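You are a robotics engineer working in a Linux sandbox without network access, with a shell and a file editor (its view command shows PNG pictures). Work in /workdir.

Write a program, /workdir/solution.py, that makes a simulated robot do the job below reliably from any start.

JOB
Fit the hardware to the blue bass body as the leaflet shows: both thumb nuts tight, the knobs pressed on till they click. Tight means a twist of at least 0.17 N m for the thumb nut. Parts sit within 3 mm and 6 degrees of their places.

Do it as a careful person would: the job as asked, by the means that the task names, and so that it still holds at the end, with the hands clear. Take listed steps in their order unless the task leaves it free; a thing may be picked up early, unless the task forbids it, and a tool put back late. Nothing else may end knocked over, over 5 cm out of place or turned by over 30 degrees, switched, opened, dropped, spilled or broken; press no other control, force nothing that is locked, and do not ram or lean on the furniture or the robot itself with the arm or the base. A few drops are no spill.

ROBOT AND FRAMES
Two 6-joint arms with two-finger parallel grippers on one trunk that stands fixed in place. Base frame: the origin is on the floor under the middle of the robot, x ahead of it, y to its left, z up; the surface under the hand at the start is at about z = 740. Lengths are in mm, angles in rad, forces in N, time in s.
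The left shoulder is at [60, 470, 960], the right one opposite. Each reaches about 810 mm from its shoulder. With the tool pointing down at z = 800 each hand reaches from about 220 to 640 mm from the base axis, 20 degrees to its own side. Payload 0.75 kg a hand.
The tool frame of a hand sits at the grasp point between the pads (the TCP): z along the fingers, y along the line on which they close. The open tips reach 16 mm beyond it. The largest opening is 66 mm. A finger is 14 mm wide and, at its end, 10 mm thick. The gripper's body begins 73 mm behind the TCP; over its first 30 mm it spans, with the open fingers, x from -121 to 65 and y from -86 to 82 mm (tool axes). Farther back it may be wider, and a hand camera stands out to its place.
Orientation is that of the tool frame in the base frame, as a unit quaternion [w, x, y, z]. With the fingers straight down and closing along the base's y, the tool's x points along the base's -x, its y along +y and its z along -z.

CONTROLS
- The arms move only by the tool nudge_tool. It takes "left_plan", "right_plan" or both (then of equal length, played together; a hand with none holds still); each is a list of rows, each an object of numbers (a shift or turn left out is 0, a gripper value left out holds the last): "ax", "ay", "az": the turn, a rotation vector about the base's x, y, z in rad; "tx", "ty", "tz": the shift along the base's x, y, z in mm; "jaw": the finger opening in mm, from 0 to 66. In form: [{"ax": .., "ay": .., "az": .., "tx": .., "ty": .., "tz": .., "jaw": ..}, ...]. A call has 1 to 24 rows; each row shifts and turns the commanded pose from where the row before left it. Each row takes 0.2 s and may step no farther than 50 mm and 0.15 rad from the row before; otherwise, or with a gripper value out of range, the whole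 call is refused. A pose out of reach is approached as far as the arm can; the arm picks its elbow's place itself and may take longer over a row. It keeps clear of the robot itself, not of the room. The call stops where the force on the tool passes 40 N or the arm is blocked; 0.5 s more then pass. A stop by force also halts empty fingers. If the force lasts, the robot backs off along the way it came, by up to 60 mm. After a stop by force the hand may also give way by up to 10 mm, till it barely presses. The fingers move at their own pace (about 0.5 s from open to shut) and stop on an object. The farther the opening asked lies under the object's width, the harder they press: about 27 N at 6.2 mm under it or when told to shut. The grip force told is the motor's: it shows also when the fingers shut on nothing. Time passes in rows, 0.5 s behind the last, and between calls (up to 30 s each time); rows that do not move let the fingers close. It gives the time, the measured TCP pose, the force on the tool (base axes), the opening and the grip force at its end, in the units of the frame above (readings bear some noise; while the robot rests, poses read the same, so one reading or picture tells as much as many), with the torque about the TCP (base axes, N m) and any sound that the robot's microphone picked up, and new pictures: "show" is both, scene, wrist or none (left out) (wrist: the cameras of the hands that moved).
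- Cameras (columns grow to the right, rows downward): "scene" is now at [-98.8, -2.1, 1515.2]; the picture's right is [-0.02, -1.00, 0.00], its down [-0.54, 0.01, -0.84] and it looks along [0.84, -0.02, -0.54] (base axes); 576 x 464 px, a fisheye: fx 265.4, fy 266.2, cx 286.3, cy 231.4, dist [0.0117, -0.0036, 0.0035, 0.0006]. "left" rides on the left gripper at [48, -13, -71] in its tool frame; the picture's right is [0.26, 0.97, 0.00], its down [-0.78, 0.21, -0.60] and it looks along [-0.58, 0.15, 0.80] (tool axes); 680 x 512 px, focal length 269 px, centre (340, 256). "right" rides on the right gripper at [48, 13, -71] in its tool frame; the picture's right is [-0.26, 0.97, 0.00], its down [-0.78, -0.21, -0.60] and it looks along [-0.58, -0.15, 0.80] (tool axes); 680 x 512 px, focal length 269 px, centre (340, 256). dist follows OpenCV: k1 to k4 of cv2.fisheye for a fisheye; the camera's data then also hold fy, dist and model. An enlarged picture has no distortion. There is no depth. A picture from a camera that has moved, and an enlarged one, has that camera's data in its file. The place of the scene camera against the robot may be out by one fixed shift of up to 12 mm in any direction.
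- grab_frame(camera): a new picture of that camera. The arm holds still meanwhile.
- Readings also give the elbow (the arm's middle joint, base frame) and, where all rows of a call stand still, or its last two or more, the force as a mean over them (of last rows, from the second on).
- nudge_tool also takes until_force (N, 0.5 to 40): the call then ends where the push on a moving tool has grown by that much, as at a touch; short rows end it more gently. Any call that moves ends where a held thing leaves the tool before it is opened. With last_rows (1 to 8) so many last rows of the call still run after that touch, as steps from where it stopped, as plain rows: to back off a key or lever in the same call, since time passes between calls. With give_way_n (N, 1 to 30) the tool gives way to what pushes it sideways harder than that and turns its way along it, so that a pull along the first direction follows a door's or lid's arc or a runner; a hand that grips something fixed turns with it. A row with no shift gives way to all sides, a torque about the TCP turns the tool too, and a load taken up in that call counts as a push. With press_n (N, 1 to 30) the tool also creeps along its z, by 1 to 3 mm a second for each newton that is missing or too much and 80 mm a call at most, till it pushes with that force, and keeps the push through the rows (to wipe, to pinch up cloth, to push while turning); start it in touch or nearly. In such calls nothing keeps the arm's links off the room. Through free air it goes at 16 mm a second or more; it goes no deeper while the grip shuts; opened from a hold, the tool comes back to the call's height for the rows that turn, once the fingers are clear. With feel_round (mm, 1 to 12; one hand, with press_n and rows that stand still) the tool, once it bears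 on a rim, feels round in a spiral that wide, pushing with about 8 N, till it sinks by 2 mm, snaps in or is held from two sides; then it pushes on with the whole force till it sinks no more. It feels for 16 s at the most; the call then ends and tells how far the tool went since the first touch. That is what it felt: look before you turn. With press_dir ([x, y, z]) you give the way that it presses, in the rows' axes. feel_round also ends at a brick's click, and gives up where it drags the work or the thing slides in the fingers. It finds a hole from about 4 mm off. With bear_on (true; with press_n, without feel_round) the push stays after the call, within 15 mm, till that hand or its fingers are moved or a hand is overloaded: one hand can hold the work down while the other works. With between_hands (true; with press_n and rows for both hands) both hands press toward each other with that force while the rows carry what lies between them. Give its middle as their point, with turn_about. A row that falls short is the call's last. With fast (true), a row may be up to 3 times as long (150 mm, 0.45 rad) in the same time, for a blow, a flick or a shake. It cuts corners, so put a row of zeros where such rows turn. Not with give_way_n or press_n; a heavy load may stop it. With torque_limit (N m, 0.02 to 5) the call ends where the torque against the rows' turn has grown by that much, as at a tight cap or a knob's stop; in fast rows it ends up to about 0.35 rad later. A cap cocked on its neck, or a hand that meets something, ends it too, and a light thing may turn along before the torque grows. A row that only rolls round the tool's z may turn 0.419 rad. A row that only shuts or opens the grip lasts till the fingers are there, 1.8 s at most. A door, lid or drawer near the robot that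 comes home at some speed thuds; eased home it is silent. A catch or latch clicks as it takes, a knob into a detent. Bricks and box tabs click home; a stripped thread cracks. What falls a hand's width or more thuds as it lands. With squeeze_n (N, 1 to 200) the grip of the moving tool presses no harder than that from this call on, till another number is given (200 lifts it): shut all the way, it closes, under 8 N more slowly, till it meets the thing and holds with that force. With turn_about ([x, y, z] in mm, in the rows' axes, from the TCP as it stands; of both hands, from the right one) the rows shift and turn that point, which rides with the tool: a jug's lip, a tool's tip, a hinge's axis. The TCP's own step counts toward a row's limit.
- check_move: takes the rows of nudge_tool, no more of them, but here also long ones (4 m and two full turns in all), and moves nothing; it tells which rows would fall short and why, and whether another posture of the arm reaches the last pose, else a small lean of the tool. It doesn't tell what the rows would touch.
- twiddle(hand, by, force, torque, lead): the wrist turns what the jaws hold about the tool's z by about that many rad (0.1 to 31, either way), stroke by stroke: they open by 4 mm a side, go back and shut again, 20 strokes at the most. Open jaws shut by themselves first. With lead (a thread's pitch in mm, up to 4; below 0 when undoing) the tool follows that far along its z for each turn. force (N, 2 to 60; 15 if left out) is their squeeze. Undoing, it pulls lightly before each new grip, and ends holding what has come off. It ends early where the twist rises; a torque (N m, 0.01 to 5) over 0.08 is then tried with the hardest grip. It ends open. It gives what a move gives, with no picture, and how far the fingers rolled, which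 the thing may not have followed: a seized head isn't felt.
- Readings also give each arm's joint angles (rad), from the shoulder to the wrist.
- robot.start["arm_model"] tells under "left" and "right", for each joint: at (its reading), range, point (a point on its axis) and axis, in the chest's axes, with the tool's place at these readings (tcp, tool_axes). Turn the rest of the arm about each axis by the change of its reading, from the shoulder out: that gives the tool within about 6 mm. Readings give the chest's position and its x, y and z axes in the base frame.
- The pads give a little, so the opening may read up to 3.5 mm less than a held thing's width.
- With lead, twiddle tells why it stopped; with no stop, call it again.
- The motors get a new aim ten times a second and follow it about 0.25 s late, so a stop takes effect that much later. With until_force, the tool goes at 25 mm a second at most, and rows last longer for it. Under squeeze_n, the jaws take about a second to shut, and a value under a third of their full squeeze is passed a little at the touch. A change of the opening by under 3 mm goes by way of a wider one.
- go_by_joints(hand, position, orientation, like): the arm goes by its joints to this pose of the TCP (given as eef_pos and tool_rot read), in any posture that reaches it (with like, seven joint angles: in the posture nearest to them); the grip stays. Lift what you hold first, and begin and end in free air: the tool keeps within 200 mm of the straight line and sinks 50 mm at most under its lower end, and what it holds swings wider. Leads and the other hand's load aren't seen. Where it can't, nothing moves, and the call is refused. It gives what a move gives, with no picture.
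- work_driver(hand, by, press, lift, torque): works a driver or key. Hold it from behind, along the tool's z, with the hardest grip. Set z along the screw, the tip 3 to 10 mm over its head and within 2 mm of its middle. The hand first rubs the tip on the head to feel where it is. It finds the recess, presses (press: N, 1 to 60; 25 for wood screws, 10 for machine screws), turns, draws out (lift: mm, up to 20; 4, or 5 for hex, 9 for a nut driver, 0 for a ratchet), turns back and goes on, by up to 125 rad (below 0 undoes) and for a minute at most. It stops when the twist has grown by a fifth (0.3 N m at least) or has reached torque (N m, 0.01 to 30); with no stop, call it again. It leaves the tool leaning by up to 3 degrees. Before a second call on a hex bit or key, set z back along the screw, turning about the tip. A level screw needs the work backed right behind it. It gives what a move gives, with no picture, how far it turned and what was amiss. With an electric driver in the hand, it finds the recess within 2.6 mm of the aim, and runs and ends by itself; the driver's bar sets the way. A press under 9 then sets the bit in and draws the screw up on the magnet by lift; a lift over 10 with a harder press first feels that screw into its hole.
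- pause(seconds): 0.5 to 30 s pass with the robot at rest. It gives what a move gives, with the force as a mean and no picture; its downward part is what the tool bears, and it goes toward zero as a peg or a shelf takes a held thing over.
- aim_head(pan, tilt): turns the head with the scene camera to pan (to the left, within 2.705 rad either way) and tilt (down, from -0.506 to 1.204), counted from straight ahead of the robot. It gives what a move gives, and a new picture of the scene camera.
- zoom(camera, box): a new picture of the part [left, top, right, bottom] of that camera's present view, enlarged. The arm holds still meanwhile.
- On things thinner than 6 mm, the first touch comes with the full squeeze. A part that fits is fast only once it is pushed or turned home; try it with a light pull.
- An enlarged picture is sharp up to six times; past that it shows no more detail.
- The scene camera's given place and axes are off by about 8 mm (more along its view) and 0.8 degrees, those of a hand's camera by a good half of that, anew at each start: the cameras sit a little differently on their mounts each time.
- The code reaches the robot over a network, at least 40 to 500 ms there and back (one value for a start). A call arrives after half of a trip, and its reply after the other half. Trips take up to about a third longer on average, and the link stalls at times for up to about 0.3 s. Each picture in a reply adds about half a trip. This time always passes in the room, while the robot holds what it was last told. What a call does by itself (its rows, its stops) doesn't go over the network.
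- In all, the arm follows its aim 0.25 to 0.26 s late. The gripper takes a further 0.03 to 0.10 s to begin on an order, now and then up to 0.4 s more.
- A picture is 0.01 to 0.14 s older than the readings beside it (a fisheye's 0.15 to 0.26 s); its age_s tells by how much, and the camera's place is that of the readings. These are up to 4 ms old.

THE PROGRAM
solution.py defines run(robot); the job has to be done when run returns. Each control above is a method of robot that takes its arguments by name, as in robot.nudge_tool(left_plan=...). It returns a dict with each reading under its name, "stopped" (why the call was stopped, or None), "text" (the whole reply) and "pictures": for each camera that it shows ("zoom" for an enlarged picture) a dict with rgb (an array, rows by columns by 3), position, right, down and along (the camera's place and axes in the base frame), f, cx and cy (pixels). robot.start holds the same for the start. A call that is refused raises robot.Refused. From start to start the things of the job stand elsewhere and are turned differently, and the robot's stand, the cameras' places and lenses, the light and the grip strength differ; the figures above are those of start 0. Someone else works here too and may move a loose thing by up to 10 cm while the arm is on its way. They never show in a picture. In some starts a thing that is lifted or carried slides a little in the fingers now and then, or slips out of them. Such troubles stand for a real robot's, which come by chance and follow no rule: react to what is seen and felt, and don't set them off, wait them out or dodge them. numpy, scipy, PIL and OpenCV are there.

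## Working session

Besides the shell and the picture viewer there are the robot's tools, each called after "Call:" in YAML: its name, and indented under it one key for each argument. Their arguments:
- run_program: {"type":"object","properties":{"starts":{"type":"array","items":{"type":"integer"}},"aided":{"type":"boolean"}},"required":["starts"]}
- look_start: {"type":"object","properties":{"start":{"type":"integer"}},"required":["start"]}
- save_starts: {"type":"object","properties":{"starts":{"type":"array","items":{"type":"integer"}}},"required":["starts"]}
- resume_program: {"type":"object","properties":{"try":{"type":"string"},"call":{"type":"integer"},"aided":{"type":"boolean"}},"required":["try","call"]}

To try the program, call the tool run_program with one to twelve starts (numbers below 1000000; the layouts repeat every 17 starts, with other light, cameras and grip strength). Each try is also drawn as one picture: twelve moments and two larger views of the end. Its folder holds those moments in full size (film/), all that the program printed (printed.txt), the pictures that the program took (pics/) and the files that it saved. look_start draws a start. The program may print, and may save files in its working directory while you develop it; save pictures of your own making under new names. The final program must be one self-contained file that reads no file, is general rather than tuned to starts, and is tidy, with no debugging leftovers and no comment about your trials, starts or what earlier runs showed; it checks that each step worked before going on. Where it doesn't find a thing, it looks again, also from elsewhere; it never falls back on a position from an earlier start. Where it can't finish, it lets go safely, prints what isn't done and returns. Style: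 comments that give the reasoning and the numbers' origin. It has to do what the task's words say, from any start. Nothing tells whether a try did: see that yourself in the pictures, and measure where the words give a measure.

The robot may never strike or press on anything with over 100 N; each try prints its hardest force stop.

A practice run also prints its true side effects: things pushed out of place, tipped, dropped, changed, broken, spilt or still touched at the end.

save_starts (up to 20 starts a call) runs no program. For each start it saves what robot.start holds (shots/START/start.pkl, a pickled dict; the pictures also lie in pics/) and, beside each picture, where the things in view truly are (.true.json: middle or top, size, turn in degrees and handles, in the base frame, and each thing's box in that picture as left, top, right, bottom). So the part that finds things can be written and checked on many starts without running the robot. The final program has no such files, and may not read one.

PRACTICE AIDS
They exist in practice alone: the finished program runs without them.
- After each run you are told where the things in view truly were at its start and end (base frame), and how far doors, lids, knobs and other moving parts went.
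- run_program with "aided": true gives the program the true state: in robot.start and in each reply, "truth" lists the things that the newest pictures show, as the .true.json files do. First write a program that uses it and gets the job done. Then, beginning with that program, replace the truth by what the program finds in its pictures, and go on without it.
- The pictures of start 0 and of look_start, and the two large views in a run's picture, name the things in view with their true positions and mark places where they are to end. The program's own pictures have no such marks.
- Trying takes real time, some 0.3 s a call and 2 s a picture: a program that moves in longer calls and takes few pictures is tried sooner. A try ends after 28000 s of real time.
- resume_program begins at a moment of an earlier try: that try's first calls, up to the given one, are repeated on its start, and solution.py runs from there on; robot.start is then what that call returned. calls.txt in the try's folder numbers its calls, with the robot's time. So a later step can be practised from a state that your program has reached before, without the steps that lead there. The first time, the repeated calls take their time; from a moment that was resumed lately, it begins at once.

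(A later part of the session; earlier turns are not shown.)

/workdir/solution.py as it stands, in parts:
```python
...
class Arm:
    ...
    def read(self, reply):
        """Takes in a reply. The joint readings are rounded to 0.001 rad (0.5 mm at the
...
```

```bash
cd /workdir && cat build.py && cat src/10_geometry.py src/40_arm.py src/50_calibration.py
```

```text
"python3 build.py -> final solution.py (lines ending in #dev are dropped); python3 build.py dev [files] -> development build"
import sys,glob
def source(dev=False):
    s=''.join(open(f).read() for f in sorted(glob.glob('/workdir/src/*.py')))
    return s if dev else ''.join(l for l in s.splitlines(True) if not l.rstrip().endswith('#dev'))
def devsource(files=()):
    return source(True).rstrip()+'\n\n\n'+open('/workdir/dev/devwrap.py').read()+'\n'+''.join(open(f).read() for f in files)
if __name__=='__main__':
    s=devsource(sys.argv[2:]) if len(sys.argv)>1 else source().rstrip()+'\n'
    open('/workdir/solution.py','w').write(s); compile(s,'solution.py','exec'); print(len(s.splitlines()),'lines')
import contextlib
import functools
import itertools

import cv2
import numpy as np
from scipy import ndimage


# ---------------------------------------------------------------------------
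# Rigid motions. A pose is a 4x4 matrix, a twist is (shift, rotation vector).
# ---------------------------------------------------------------------------

def rotation(vector):
    return cv2.Rodrigues(np.asarray(vector, float))[0]


def rotation_vector(matrix):
    return cv2.Rodrigues(np.ascontiguousarray(matrix, float))[0].ravel()


def pose(position=(0, 0, 0), axes=np.eye(3)):
    T = np.eye(4)
    T[:3, :3] = axes
    T[:3, 3] = position
    return T


def flat_pose(x=0.0, y=0.0, z=0.0, yaw=0.0):
    return pose((x, y, z), rotation((0, 0, yaw)))


def from_twist(twist):
    return pose(twist[:3], rotation(twist[3:]))


def to_twist(T):
    return np.r_[T[:3, 3], rotation_vector(T[:3, :3])]


def inverse(T):
    return pose(-T[:3, :3].T @ T[:3, 3], T[:3, :3].T)


def apply(T, points):
    return np.asarray(points, float) @ T[:3, :3].T + T[:3, 3]


def raised(T, height):
    return flat_pose(z=height) @ T


def adjoint(T):
    """Takes a small twist from the frame of T to the frame that T is given in."""
    R = T[:3, :3]
    return np.block([[R, np.cross(T[:3, 3], R.T).T], [np.zeros((3, 3)), R]])


def yaw_of(T):
    return np.arctan2(T[1, 0], T[0, 0])


def turn_about(point, vector):
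    return pose(point, rotation(vector)) @ pose(-np.asarray(point))


def tilt_of(T):
    """Angle in degrees between the z axis of T and the vertical."""
    return np.degrees(np.arccos(np.clip(T[2, 2], -1, 1)))


def wrap(angle, period=2 * np.pi):
    return (angle + period / 2) % period - period / 2


def unit(v):
    return v / (np.linalg.norm(v, axis=-1, keepdims=True) + 1e-12)


def spread(mm, degrees):
    """Covariance of a twist from standard deviations of its shift and its turn."""
    return np.diag(np.r_[np.broadcast_to(mm, 3), np.radians(np.broadcast_to(degrees, 3))] ** 2.0)


def quaternion_axes(quaternion):
    w, *v = unit(np.asarray(quaternion, float))
    return rotation(unit(np.array(v)) * 2 * np.arctan2(np.linalg.norm(v), w))


def tool_axes(yaw, tilt=0.0):
    """Fingers down, the hand's camera behind them as seen along `yaw`; a positive tilt
    swings the fingertips ahead about the closing line, which stays level."""
    return rotation((0, 0, yaw)) @ rotation((0, -tilt, 0)) @ np.diag([-1.0, 1, -1])


def corners(xs, ys, zs):
    return np.array([(x, y, z) for x in xs for y in ys for z in zs], float)


# ---------------------------------------------------------------------------
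# One arm: kinematics, calibration and motion
# ---------------------------------------------------------------------------

JOINTS = [0, 1, 3, 4, 5, 6]  # the readings list seven joints, of which the third is fixed
TCP = np.zeros(3)


class Arm:
    """Joint angles are always those of the readings. The arm truly stands at these plus
    `offsets`, and its camera sits at `mount` in the tool's frame; both are calibrated."""

    SCATTER = np.array([0.6, 2.0, 1.2, 0.6, 0.6, 0.6]) / 1000

    def __init__(self, side, start):
        self.side = side
        model = start["arm_model"][side]
        chest = np.array(start["chest position"], float)
        self.rest = np.array(model["at"])[JOINTS]
        self.limits = np.array(model["range"])[JOINTS]
        self.pivots = np.array(model["point"])[JOINTS] + chest
        self.axes = unit(np.array(model["axis"])[JOINTS])
        u, _, vt = np.linalg.svd(np.array(model["tool_axes"]).T)
        self.rest_tool = pose(np.array(model["tcp"]) + chest, u @ vt)
        self.shoulder = self.pivots[1]
        self.length = np.linalg.norm(self.pivots[[2, 4]] - self.pivots[[1, 2]], axis=1).sum()
        self.wrist_in_tool = apply(inverse(self.rest_tool), self.pivots[4])
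        self.offsets = np.zeros(6)
        self.read(start)
        self.given_mount = inverse(self.chain(self.q)[0]) @ picture_pose(start["pictures"][side])
        self.mount = self.given_mount
        self.rebase()

    def chain(self, q):
        """The tool's pose by the model, and each joint's axis and a point on it."""
        R, t = np.eye(3), np.zeros(3)
        axes, pivots = np.empty((6, 3)), np.empty((6, 3))
        for j in range(6):
            axes[j], pivots[j] = R @ self.axes[j], R @ self.pivots[j] + t
            R = R @ rotation(self.axes[j] * (q[j] - self.rest[j]))
            t = pivots[j] - R @ self.pivots[j]
        return pose(t, R) @ self.rest_tool, axes, pivots

    def jacobian(self, q):
        T, axes, pivots = self.chain(q)
        return T, np.vstack([np.cross(axes, T[:3, 3] - pivots).T, axes.T])

    def tool(self, q=None):
        """Where the tool truly is."""
        return self.chain((self.q if q is None else q) + self.offsets)[0]

    def converge(self, T, q):
        """Joint angles of the plain model for the pose T, or None (Newton's method)."""
        for _ in range(40):
            now, J = self.jacobian(q)
            error = np.r_[T[:3, 3] - now[:3, 3], rotation_vector(T[:3, :3] @ now[:3, :3].T)]
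            if abs(error[:3]).max() < 0.005 and abs(error[3:]).max() < 3e-5:
                return q
            step = np.linalg.lstsq(J, error, rcond=None)[0]
            q = q + step * min(1, 0.5 / abs(step).max())
            q[2] = max(q[2], 0.3)  # the elbow stays up
        return None

    def wrist(self, T):
        """From the shoulder to the wrist, with the tool at T."""
        return apply(T, self.wrist_in_tool) - self.shoulder

    def may_reach(self, T):
        return np.linalg.norm(self.wrist(T)) < 0.99 * self.length

    def joints_for(self, T, near=None, easy=True):
        """Joint angles that truly bring the tool to T, or None if it is out of (easy) reach."""
        wrist = self.wrist(T)
        if np.linalg.norm(wrist) > (0.985 if easy else 0.997) * self.length:
            return None
        if near is None:
            rest = self.pivots[4] - self.shoulder
            swing = wrap(np.arctan2(wrist[1], wrist[0]) - np.arctan2(rest[1], rest[0]))
            near = np.array([self.rest[0] + swing * self.axes[0, 2], 0.4, 1.4, 0, 1.2, self.rest[5]])
            now, axes, _ = self.chain(near)
            across = T[:3, 1] - axes[5] * (T[:3, 1] @ axes[5])
            near[5] += np.arctan2(np.cross(now[:3, 1], across) @ axes[5], now[:3, 1] @ across)
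        q = self.converge(T, near + self.offsets)
        if q is None:
            return None
        q = wrap(q - self.offsets)
        # Clear of the joints' ends, and of the straight wrist, where two joints line up. The
        # shoulder's end is what limits the reach at the bench, so less is given away there.
        margin = np.array([0.25, 0.06, 0.25, 0.25, 0.17, 0.25]) * (1 if easy else 0.25)
        inside = (q > self.limits[:, 0] + margin).all() and (q < self.limits[:, 1] - margin).all()
        return q if inside and q[4] > 0.15 + margin[4] and abs(q[3]) < 1.6 - margin[3] else None

    def read(self, reply):
        """Takes in a reply. The joint readings are rounded to 0.001 rad (0.5 mm at the
        tool), so they are sharpened with the tool's position, which comes to 0.1 mm."""
        q = np.array(reply[self.side + "_joint angles"])[JOINTS]
        T, J = self.jacobian(q)
        axes = quaternion_axes(reply[self.side + "_tool_rot"])
        error = np.r_[reply[self.side + "_eef_pos"] - T[:3, 3], rotation_vector(axes @ T[:3, :3].T)]
        weight = np.repeat([1 / 0.05, 1 / 0.0007], 3)
        rows = np.vstack([J * weight[:, None], np.eye(6) / 0.0004])
        self.q = q + np.linalg.lstsq(rows, np.r_[error * weight, np.zeros(6)], rcond=None)[0]
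        self.width = reply[self.side + "_gripper_width"]
        self.grip = reply[self.side + "_grasp_force"]

    def joints_at(self, picture):
        """The joint angles at which a picture was taken, from its camera's stated pose."""
        q = self.converge(picture_pose(picture) @ inverse(self.given_mount), self.q)
        return self.q if q is None else q

    def friction(self, q):
        """How far each joint trails its command (rad); measured in free air. The shoulder's
        share grows with the load on it, so with the tool's distance."""
        reach = np.linalg.norm(self.chain(q)[2][4, :2] - self.shoulder[:2])
        return np.array([1.9, 3 + 0.0245 * reach, 5.5, 2.1, 2.5, 1.9]) / 1000

    def sag(self, q):
        """The twist by which the command must lead the tool to make up for the weight of the
        arm and the hand; fitted to moves in free air."""
        T, _, pivots = self.chain(q)
        reach, height = (pivots[4] - self.shoulder) * (1, 1, 0), pivots[4, 2] - self.shoulder[2]
        shift = (0.0096 - 5e-5 * height) * reach + (0, 0, 0.046 * np.linalg.norm(reach))
        lever = T[:3, :3] @ (0.0084, 0, 0.009) + 5.3e-5 * reach
        return np.r_[shift, np.cross(lever, (0, 0, 1))]

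    def rebase(self):
        """At the start and after a stop, the robot's command is the one that holds the arm still.
        It is not told, so `bias` takes up the error of this guess: a shift in the base's axes
        and a turn in the tool's, which is how the rows carry it along."""
        self.bias, self.lessons = np.zeros(6), 0
        self.command = self.chain(self.q + self.lag(self.q))[0]

    def lag(self, q):
        """How far the command must lie ahead of each joint for it to feel no pull."""
        T, J = self.jacobian(q)
        return np.linalg.solve(J, self.sag(q) + np.r_[self.bias[:3], T[:3, :3] @ self.bias[3:]])

    def lead(self):
        """How much farther ahead than that the command lies now."""
        slack = self.q + self.lag(self.q)
        commanded = self.converge(self.command, slack)
        return np.zeros(6) if commanded is None else commanded - slack

    def learn_lag(self, before):
        """A joint that has just moved rests at the rim of its friction, give or take 5 mrad;
        so `bias` is averaged over some eight moves."""
        moved = self.q - before
        surprise = (self.lead() - np.sign(moved) * self.friction(self.q)) * (abs(moved) > 0.002)
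        self.lessons += 1
        T, J = self.jacobian(self.q)
        twist = J @ surprise / min(self.lessons, 8)
        self.bias = self.bias + np.r_[twist[:3], twist[3:] @ T[:3, :3]]

    def command_for(self, q, before, heavy):
        """The commanded pose that makes the joints go from `before` to q. A heavy hand has its
        shoulder on the point of giving way, so it follows whatever sinks under it."""
        way = np.clip((q - before) / 0.001, -1, 1)
        way[1] = 1 if heavy else way[1]
        return self.chain(q + self.lag(q) + way * self.friction(q))[0]

    def leverage(self, point):
        """How a point of the tool shifts, and the tool turns, with each joint."""
        now, axes, pivots = self.chain(self.q + self.offsets)
        return np.vstack([np.cross(axes, apply(now, point) - pivots).T, axes.T])

    def swung(self, rise, point=TCP):
        """Joint angles at which the shoulder alone has raised a point of the tool by so much."""
        return self.q + np.eye(6)[1] * rise / self.leverage(point)[2, 1]

    def correction(self, T, point, scale):
        """Joint angles that bring a point of the tool nearer to where it is at T. A joint
        that is set going stops a little at random, so only those are used that gain more
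        than they scatter: for the last fraction of a millimetre, those of the wrist."""
        J, error = scale @ self.leverage(point), scale @ self.error(T, point)
        best = (np.inf, None)
        for choice in range(64):
            used = choice >> np.arange(6) & 1
            step = np.linalg.solve((J * used).T @ (J * used) + 0.01 * np.eye(6), (J * used).T @ error)
            cost = np.sum((error - J @ step) ** 2) + np.sum((J * used * self.SCATTER) ** 2)
            best = min(best, (cost, choice, step))
        return self.q + best[2]

    def error(self, T, point):
        """What a point of the tool, and its turn, still lack of the pose T (base axes)."""
        now = self.tool()
        return np.r_[apply(T, point) - apply(now, point), rotation_vector(T[:3, :3] @ now[:3, :3].T)]

    def rows_to(self, commands, stretch=1):
        """The rows of nudge_tool that lead through these commanded poses."""
        rows = []
        for T in commands:
            change = np.r_[T[:3, 3] - self.command[:3, 3], rotation_vector(T[:3, :3] @ self.command[:3, :3].T)]
            count = int(max(np.linalg.norm(change[:3]) / 48, np.linalg.norm(change[3:]) / 0.145) / stretch) + 1
            rows += [dict(zip(("tx", "ty", "tz", "ax", "ay", "az"), map(float, change / count))) for _ in range(count)]
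            self.command = T
        return rows


# ---------------------------------------------------------------------------
# Self-calibration
# ---------------------------------------------------------------------------

class Calibration:
    """Estimates, from all fits of the body's pockets and of the fingertips so far, the
    body's pose and for each arm its joint offsets and the seat of its camera."""

    # The tool is read 2 to 6 degrees off, and a camera sits about 4 mm and 0.4 degrees off.
    ARM_SPREAD = np.r_[np.radians([1.5, 1.0, 1.0, 2.5, 2.5, 2.5]), [4.5] * 3, np.radians([0.5] * 3)]
    BODY_SPREAD = np.r_[15, 15, 4, 1e-4, 1e-4, np.radians(3)]  # it lies flat on the bench
    # What the model leaves unexplained in one picture of the body, or of the fingers.
    BODY_SLACK = spread(0.2, 0.08)
    FINGER_SLACK = spread(0.12, 0.15)

    def __init__(self, arms, body):
        self.arms = list(arms)
        self.body = self.first_body = body
        self.sigma = np.r_[self.BODY_SPREAD, self.ARM_SPREAD, self.ARM_SPREAD]
        self.state = np.zeros(len(self.sigma))
        self.cov = np.diag(self.sigma ** 2)
        self.sightings = []

    def expect(self, arm, q):
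        """The body's pose in the camera's frame at the joint angles q (the tool's pose if q
        is None), and how that twists with the state."""
        H = np.zeros((6, len(self.state)))
        k = 6 + 12 * self.arms.index(arm)
        if q is None:
            seen = inverse(arm.mount)
        else:
            tool, axes, pivots = arm.chain(q + arm.offsets)
            seen = inverse(tool @ arm.mount) @ self.body
            H[:, :6] = np.eye(6)
            H[:, k:k + 6] = -adjoint(inverse(self.body)) @ np.vstack([np.cross(pivots, axes).T, axes.T])
        H[:, k + 6:k + 12] = -adjoint(inverse(seen))
        return seen, H

    def uncertainty(self, arm, q):
        H = self.expect(arm, q)[1]
        return H @ self.cov @ H.T + 9 * (self.FINGER_SLACK if q is None else self.BODY_SLACK)

    def add(self, arm, q, camera, fit):
        soften = np.linalg.inv(np.eye(6) + fit.information @ (self.FINGER_SLACK if q is None else self.BODY_SLACK))
        self.sightings.append((arm, q, inverse(camera) @ fit.T, soften @ fit.information, soften @ fit.pull))
        for _ in range(3):
            self.improve()

    def improve(self):
        """One Gauss-Newton step; sightings that disagree with the rest count less."""
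        normal, pull = np.diag(self.sigma ** -2), -self.state / self.sigma ** 2
        for n, (arm, q, seen, information, own_pull) in enumerate(self.sightings):
            expected, H = self.expect(arm, q)
            error = to_twist(inverse(seen) @ expected)
            weight = 1.0 if n == len(self.sightings) - 1 else 1 / (1 + error @ information @ error / 30)
            normal += weight * H.T @ information @ H
            pull += weight * H.T @ (own_pull - information @ error)
        self.cov = np.linalg.inv(normal)
        self.state += self.cov @ pull
        self.body = self.first_body @ from_twist(self.state[:6])
        for arm, values in zip(self.arms, self.state[6:].reshape(2, 12)):
            arm.offsets = values[:6].copy()
            arm.mount = arm.given_mount @ from_twist(values[6:])
```

```bash
cd /workdir && cat src/55_bench.py
```

```text
# ---------------------------------------------------------------------------
# The bench: where the body lies, what else stands on it, and how high
# ---------------------------------------------------------------------------

BENCH = 740.0  # its height as the task gives it; the calibration refines it


class Grid:
    """Square cells over all that the arms can reach."""

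    def __init__(self, cell):
        self.cell, self.corner = cell, np.array([100.0, -900.0])
        xs, ys = np.arange(self.corner[0], 900, cell), np.arange(self.corner[1], 650, cell)
        self.xy = np.stack(np.meshgrid(xs, ys, indexing="ij"), -1)
        self.shape = self.xy.shape[:2]

    def index(self, points):
        cells = np.rint((np.asarray(points)[..., :2] - self.corner) / self.cell).astype(int)
        return tuple(np.moveaxis(np.clip(cells, 0, np.array(self.shape) - 1), -1, 0))

    def polygon(self, points, convex=True):
        """The cells under a polygon, or under the convex hull of some points."""
        cells = np.rint((points[:, 1::-1] - self.corner[::-1]) / self.cell * 16).astype(np.int32)
        return cv2.fillPoly(np.zeros(self.shape, np.uint8), [cv2.convexHull(cells) if convex else cells], 1, shift=4) > 0

    def distance(self, cells):
        """Each cell's distance in mm from the nearest of the given ones."""
        return cv2.distanceTransform((~cells).astype(np.uint8), cv2.DIST_L2, 5) * self.cell

    def seen(self, view, image, z):
        """What an image of the view holds for each cell at the level z; zero out of sight."""
        lens = np.array([[view.f, 0, view.centre[0] - 0.5], [0, view.f, view.centre[1] - 0.5], [0, 0, 1]])
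        plane = np.array([[0, self.cell, self.corner[0]], [self.cell, 0, self.corner[1]], [0, 0, z], [0, 0, 1]])
        H = lens @ inverse(view.camera)[:3] @ plane
        values = cv2.warpPerspective(image, H, self.shape[::-1], flags=cv2.INTER_NEAREST | cv2.WARP_INVERSE_MAP)
        values[np.add.outer(H[2, 1] * np.arange(self.shape[0]), H[2, 0] * np.arange(self.shape[1])) + H[2, 2] < 1] = 0
        return values


def tint(colours):
    """Logarithms of red and of blue against green, which light and shade leave alone."""
    logs = np.log(colours + 3)
    return logs[..., 0] - logs[..., 1], logs[..., 2] - logs[..., 1]


def find_body(views, level):
    """Slides and turns the body's outline over the blue in each view, laid out from above.
    Gives the best pose and the share of the pattern that agrees there."""
    grid, half, middle = Grid(5.0), 58, np.array([0.0, 95.0])
    pattern = np.zeros((2 * half + 1,) * 2, np.float32)

    def fill(polygon, value):
        cv2.fillPoly(pattern, [np.rint((polygon - middle)[:, ::-1] / grid.cell + half).astype(np.int32)], value)

    fill(BODY_OUTLINE[:, :2], 1)
    pattern[(ndimage.distance_transform_edt(pattern == 0) < 5) & (pattern == 0)] = -1
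    for pocket in POCKETS + [NECK_POCKET]:
        fill(pocket_corners(pocket)[:, :2], -1)
    maps = []
    for view in views:
        red, blue = tint(view.smooth)
        maps.append(grid.seen(view, np.where(blue - red > 0.5, 1, -1).astype(np.float32) * view.open, level))
    evidence = np.clip(np.sum(maps, 0) / 1.5, -1, 1)
    best = (-1.0, None)
    for degrees in range(0, 360, 3):
        turn = cv2.getRotationMatrix2D((half, half), degrees, 1)
        kernel = cv2.warpAffine(pattern, turn, pattern.shape) / abs(pattern).sum()
        score = cv2.filter2D(evidence, -1, kernel, borderType=cv2.BORDER_CONSTANT)
        cell = np.unravel_index(score.argmax(), score.shape)
        if score[cell] > best[0]:
            best = (score[cell], flat_pose(*grid.xy[cell], level, np.radians(degrees)) @ flat_pose(*-middle))
    return best[1], best[0]


class Spot:
    """Something that lies about: its middle, the direction and size of its footprint, its colour."""

    def __init__(self, xy, z, colour):
        (x, y), (a, b), degrees = cv2.minAreaRect(xy.astype(np.float32))
        self.xy, self.middle, self.colour = xy, np.array([x, y, z]), colour
        self.yaw = np.radians(degrees + 90 * (b > a))
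        self.size = np.array([max(a, b), min(a, b)])

    def unlike(self, kind):
        """How badly it matches a kind of part; below 1 is a fair match. What is hidden behind
        a thing counts to its footprint, so too large a one weighs less than too small a one."""
        excess = self.size - kind.size[:2]
        return np.sum(np.where(excess > 0, excess / 30, -excess / (6 + 0.15 * kind.size[:2]))) + (self.colour != kind.colour)


class Bench:
    """Wherever a view shows the bench's own colour, nothing stands in the line of sight. So
    several views carve out the free space, and what is left are the things, of whatever sort."""

    LEVELS = [0, 8, 16, 22, 28, 34, 45, 60, 80, 110, 140, 170, 200, 250]
    UNKNOWN = 400.0
    WALL_GAP = 15.0  # the bench stands about 20 mm off the walls

    def __init__(self, views, body, known):
        self.grid = grid = Grid(2.0)
        self.level = body[2, 3] - BODY_HEIGHT
        from_body = grid.distance(grid.polygon(apply(body, BODY_OUTLINE), False))
        colours = [self.relative_colours(view, views, (from_body > 20) & (from_body < 120)) for view in views]
        masks = [self.bare(view, colour) for view, colour in zip(views, colours)]
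        free = [sum(grid.seen(view, mask, self.level + z) for view, mask in zip(views, masks)) > 0 for z in self.LEVELS]
        self.top = grid.polygon(grid.xy[self.largest(free[0])])
        self.inland = grid.distance(~self.top)
        standing = ~free[1] & (self.inland > 7) & (from_body > 6)
        tallest = self.tallest(standing)
        self.loose = np.select([seen | (tallest <= z) for seen, z in zip(free, self.LEVELS)], self.LEVELS, self.UNKNOWN)
        front = np.cumsum(self.top, 0) == 0  # between the bench and the robot, which keeps clear of itself
        self.loose[(grid.distance(self.top) > self.WALL_GAP) & ~(front & self.top.any(0))] = self.UNKNOWN
        for points in known:
            near = grid.distance(grid.polygon(points)) < 8
            self.loose[near], standing[near] = 0, False
        labels, count = ndimage.label(ndimage.binary_opening(standing, np.ones((4, 4))))
        tops = [grid.seen(view, np.dstack([colour, view.open]), self.level + 15) for view, colour in zip(views, colours)]
        self.spots = [Spot(grid.xy[labels == k], self.level, self.colour_at(tops, labels == k))
                      for k in range(1, count + 1) if (labels == k).sum() * grid.cell ** 2 < 12000]

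    def tallest(self, standing):
        """Bounds the heights where no view shows the bench behind a thing. Nothing stands
        over 3.5 times as high as it is wide, and what is over 130 mm wide and long is a
        leaflet: a tent card, which leans back by 28 degrees and so rises less than 2.2 in 1."""
        inside = self.grid.distance(~standing)
        labels, count = ndimage.label(standing)
        half_widths = np.r_[0, ndimage.maximum(inside, labels, np.arange(1, count + 1))]
        cards = half_widths[labels] > 65
        behind_foot = ndimage.maximum_filter1d(np.cumsum(cards, 0) * self.grid.cell, 41, axis=1)
        return np.where(cards, 2.2 * behind_foot, 7 * ndimage.maximum_filter(inside, 25) * standing)

    @staticmethod
    def largest(cells):
        labels = ndimage.label(cells)[0]
        return labels == 1 + np.bincount(labels.ravel())[1:].argmax()

    def relative_colours(self, view, views, round_body):
        """Red tint, blue tint and brightness against the bench as this camera renders it."""
        bench = np.vstack([self.grid.seen(other, other.smooth, self.level)[round_body & (self.grid.seen(other, other.open, self.level) > 0)]
                           for other in views if other.arm is view.arm])
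        soft = cv2.GaussianBlur(view.smooth, (0, 0), 0.8)
        tints = [own - np.median(usual) for own, usual in zip(tint(soft), tint(bench))]
        return np.dstack(tints + [view.smooth.mean(2) / np.median(bench.mean(1))]).astype(np.float32)

    @staticmethod
    def bare(view, colour):
        """The pixels that show the bench. Grey things are 0.15 less green than it is; gloss
        takes up to 0.07 off it, and shadows up to two thirds of its brightness."""
        red, blue, brightness = np.moveaxis(colour, -1, 0)
        like = (abs((red + blue) / 2 + 0.02) < 0.1) & (abs(red - blue) < 0.15) & (brightness > 0.33) & (brightness < 1.8)
        # A flat line of sight would turn a small error of the camera's pose into a large one.
        pixels = np.dstack(np.meshgrid(*map(np.arange, like.shape[::-1])))
        steep = np.linalg.norm(view.on_level(pixels, BENCH) - view.camera[:3, 3], axis=2) < 2 * (view.camera[2, 3] - BENCH)
        labels = ndimage.label(ndimage.binary_opening(like & steep & (view.open > 0), np.ones((5, 5))))[0]
        return ndimage.binary_erosion((labels > 0) & (np.bincount(labels.ravel())[labels] > 400), np.ones((3, 3))).astype(np.uint8)

    @staticmethod
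    def colour_at(tops, cells):
        core = ndimage.binary_erosion(cells, iterations=2)
        samples = np.vstack([top[core if core.any() else cells] for top in tops])
        red, blue, brightness = samples[samples[:, 3] >= samples[:, 3].max(), :3].T
        if np.percentile(red - blue, 75) > 0.5:  # quartiles, as glare bleaches a thing in some of the views
            return "brass"
        return "dark" if np.percentile(brightness, 25) < 1.0 and np.median(red + blue) > 0 else "light"

    def newcomers(self, earlier, kind):
        """The points at which something stands that an earlier map hasn't, those first that are
        most like such a part in size. That finds it even where it touches another thing."""
        new = (self.loose > 8) & (self.inland > 7) & (self.grid.distance(earlier.loose > 8) > 4)
        labels, count = ndimage.label(ndimage.binary_opening(new, np.ones((4, 4))))
        cells = [self.grid.xy[labels == k] for k in range(1, count + 1)]
        cells.sort(key=lambda xy: abs(np.log(len(xy) * self.grid.cell ** 2 / kind.size[:2].prod())))
        return [np.r_[xy.mean(0), self.level] for xy in cells]

    def take(self, points):
        """Forgets the spot of a part that is now known by its shape, with what it hid."""
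        from_part = self.grid.distance(self.grid.polygon(points))
        for spot in [spot for spot in self.spots if from_part[self.grid.index(spot.xy)].min() == 0]:
            self.spots.remove(spot)
            self.loose[(self.grid.distance(self.grid.polygon(spot.xy)) < 9) & (from_part < 45)] = 0


class Obstacles:
    """Heights of, and distances from, all that stands about: the unknown things, the body
    with its pockets and pegs, the known parts as (kind, pose), and the robot itself."""

    def __init__(self, bench, body, parts):
        grid = self.grid = bench.grid
        heights = np.full(grid.shape, bench.level)

        def build(cells, top):
            heights[cells] = np.maximum(heights[cells], top)

        build(grid.distance(grid.polygon(apply(body, BODY_OUTLINE), False)) < 2.5, body[2, 3])
        for pocket in POCKETS + [NECK_POCKET]:
            heights[grid.polygon(apply(body, pocket_corners(pocket, -2)))] = body[2, 3] - pocket[4]
        pieces = [apply(body, turned([(3, 0), (3, 12.4)], x, y, 8)) for x, y in PEGS]
        for piece in pieces + [apply(T, piece) for kind, T in parts for piece in kind.shape.pieces]:
            build(grid.polygon(piece), bench.level + 2 * np.ceil((piece[:, 2].max() - bench.level) / 2 - 0.2))
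        self.ground = heights.copy()
        heights = np.maximum(heights, bench.loose + bench.level)
        # The robot refuses poses at its platform and round its shoulders (found with check_move).
        build(grid.xy[..., 0] < 195, 850)
        build(np.hypot(grid.xy[..., 0] - 60, abs(grid.xy[..., 1]) - 470) < 115, 1060)
        self.levels = np.unique(heights)
        self.distances = np.stack([grid.distance(heights >= z) for z in self.levels], -1)

    def around(self, points):
        """The least distance of the points from anything."""
        over = np.maximum(points[:, 2:] - self.levels, 0)
        return np.hypot(self.distances[self.grid.index(points)], over).min()

    def beside(self, points):
        """The least distance sideways, from the things that stand higher than a point."""
        return np.where(self.levels > points[:, 2:] + 0.5, self.distances[self.grid.index(points)], 99).min()

    def floor(self, points, percentile=70):
        """The height at which something over these points would lie, as a rule. The unknown
        things don't count, as it may be one of them."""
        return np.percentile(self.ground[self.grid.index(points)], percentile, axis=-1)
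```

```bash
cd /workdir && python3 build.py && awk 'length>120{print FILENAME":"FNR": "$0}' src/*.py | grep -v '#dev$' | sed 's/src\///' ; python3 - <<'E'
import ast,collections,re
s=open('/workdir/solution.py').read(); t=ast.parse(s)
st=collections.Counter(); ld=collections.Counter()
for n in ast.walk(t):
    if isinstance(n,ast.Attribute): (st if isinstance(n.ctx,ast.Store) else ld)[n.attr]+=1
    if isinstance(n,ast.Name) and isinstance(n.ctx,ast.Load): ld[n.id]+=1
print('attrs never read',[a for a in st if not ld[a]])
print('defs never used',[n.name for n in ast.walk(t) if isinstance(n,(ast.FunctionDef,ast.ClassDef)) and not ld[n.name] and not n.name.startswith('__')])
print('globals never used',[x.id for n in t.body if isinstance(n,ast.Assign) for y in n.targets for x in ast.walk(y) if isinstance(x,ast.Name) and not ld[x.id]])
for f in ast.walk(t):
    if isinstance(f,ast.FunctionDef):
        loads={n.id for n in ast.walk(f) if isinstance(n,ast.Name) and isinstance(n.ctx,ast.Load)}
        names={n.id for n in ast.walk(f) if isinstance(n,ast.Name) and isinstance(n.ctx,ast.Store)}|{a.arg for a in f.args.args}
        u=names-loads-{'_'}
        if u: print(f.name,u)
E
```

```text
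2436 lines
30_things.py:25:     return [(np.array(piece, float) + (0, width / 2, 0)) * (1, side, 1) for piece in (blade, knuckle) for side in (1, -1)]
30_things.py:119:     + [segment((x + s, -11, 8.7), (x + s, 9, 8.7), (1, 0, 0), step=3) for x in range(-38, 39, 19) for s in (-1.25, 1.25)]),
30_things.py:128:                               [circle(x, y, 25, 3.67, LIGHTER, 12) for x in (-28.5, -9.5, 9.5, 28.5) for y in (-8, 8)], 2.0),
30_things.py:130: REST = Kind("thumb rest", Shape([block((-30, 30), (-8, 8), (0, 15), 0.4)], [circle(x, 0, 15, 3, DARKER) for x in (-18, 18)]),
55_bench.py:26:         return cv2.fillPoly(np.zeros(self.shape, np.uint8), [cv2.convexHull(cells) if convex else cells], 1, shift=4) > 0
55_bench.py:90:         return np.sum(np.where(excess > 0, excess / 30, -excess / (6 + 0.15 * kind.size[:2]))) + (self.colour != kind.colour)
55_bench.py:119:         tops = [grid.seen(view, np.dstack([colour, view.open]), self.level + 15) for view, colour in zip(views, colours)]
55_bench.py:141:         bench = np.vstack([self.grid.seen(other, other.smooth, self.level)[round_body & (self.grid.seen(other, other.open, self.level) > 0)]
55_bench.py:152:         like = (abs((red + blue) / 2 + 0.02) < 0.1) & (abs(red - blue) < 0.15) & (brightness > 0.33) & (brightness < 1.8)
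55_bench.py:155:         steep = np.linalg.norm(view.on_level(pixels, BENCH) - view.camera[:3, 3], axis=2) < 2 * (view.camera[2, 3] - BENCH)
55_bench.py:157:         return ndimage.binary_erosion((labels > 0) & (np.bincount(labels.ravel())[labels] > 400), np.ones((3, 3))).astype(np.uint8)
60_rig.py:129:             size = full * np.clip(((high - low + 2 * margin * scale) / full).max(), np.clip(scale / 5.2, 1 / 6, 0.95), 0.95)
70_plan.py:174:             room = np.minimum(grid.distance(~flat) + 20, obstacles.distances[..., np.searchsorted(obstacles.levels, z + 1)])
70_plan.py:214:                 if self.obstacles.beside(core + shift) == 0 or self.bench.inland[self.bench.grid.index(core + shift)].min() < 15:
80_job.py:85:                 view = self.rig.look(arm, apply(calibration.body, pockets.points), 15 + 2 * np.sqrt(cov.diagonal().max()))
80_job.py:119:             position = np.r_[arm.shoulder[:2] + reach * np.array([np.cos(bearing + swing), np.sin(bearing + swing)]), body[2, 3] + height]
80_job.py:122:                 if T[0, 3] < points[:, 0].mean() + 40 and abs(T[1, 3]) < 450 and view.shows(apply(inverse(T), points)).mean() > 0.75:
80_job.py:147:         points = [HAND, finger_points(arm.width if holding else OPEN)] + ([apply(self.held.T, self.held.kind.points)] if holding else [])
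80_job.py:152:         return min(self.rig.arms, key=lambda arm: np.linalg.norm(point[:2] - arm.shoulder[:2]) - 100 * (arm is self.rig.right))
80_job.py:180:             turns = {SADDLE: range(0, 180, 30), BATTERY: (0, 25, -25, 180, 205, 155)}.get(kind, (0, 180)[:1 + (kind.turns == 1)])
80_job.py:183:                 fits.append((Fit([view], kind.shape, guess, kind.doubt(guess, 6, 1.5, 0.5, 10 if len(turns) > 2 else 5)), kind))
80_job.py:209:         marks = [pocket_edges(pocket) for pocket in POCKETS if not any(np.allclose(xy, pocket[:2], atol=5) for xy in taken)]
80_job.py:257:         for piece in [piece for piece in others if piece[:, 2].max() > apply(T, seat.kind.middle)[2]] + self.held_pieces(arm):
82_search.py:33:             step = np.maximum(after - ndimage.maximum_filter(before, (3, 3, 1)), ndimage.minimum_filter(before, (3, 3, 1)) - after)
82_search.py:42:                     point = pair[1].on_level(pixel, self.planner.obstacles.floor(point + ring(0, 0, 0, 8)) + kind.middle[2])
85_fetch.py:141:                     picks = [self.planner.picks(hand, pose(shift) @ part.T, any_grips(kind, part.T)) for hand in rig.arms]
85_fetch.py:142:                     ends[tuple(shift)] = min([found[0][0] for found in picks if found] + [35 - np.linalg.norm(shift) / 6])
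87_fit.py:31:             fit = self.fit_seated([self.seat_view(arm, body, seat.base)], seat.base.kind, seat.base.part, 0.6, 0.3, 0.4, 0.4)
87_fit.py:144:         for T in max(itertools.product(poses, poses), key=lambda pair: np.linalg.norm((pair[0] - pair[1])[:3, :3] @ GAZE)):
87_fit.py:148:         fit = self.likelier(*[self.fit_seated(views, kind, guess, mm, mm, turn, turn) for mm, turn in ((1, 1.5), (4, 6))])
90_run.py:125:                 fits = [self.fit_seated([self.seat_view(arm, body, seat)], kind, seat.part, 1, 0.5, 1, 1.5) for seat in seats]
attrs never read ['view_of', 'left']
defs never used ['run']
globals never used []
snug {'goal', 'hold'}
```

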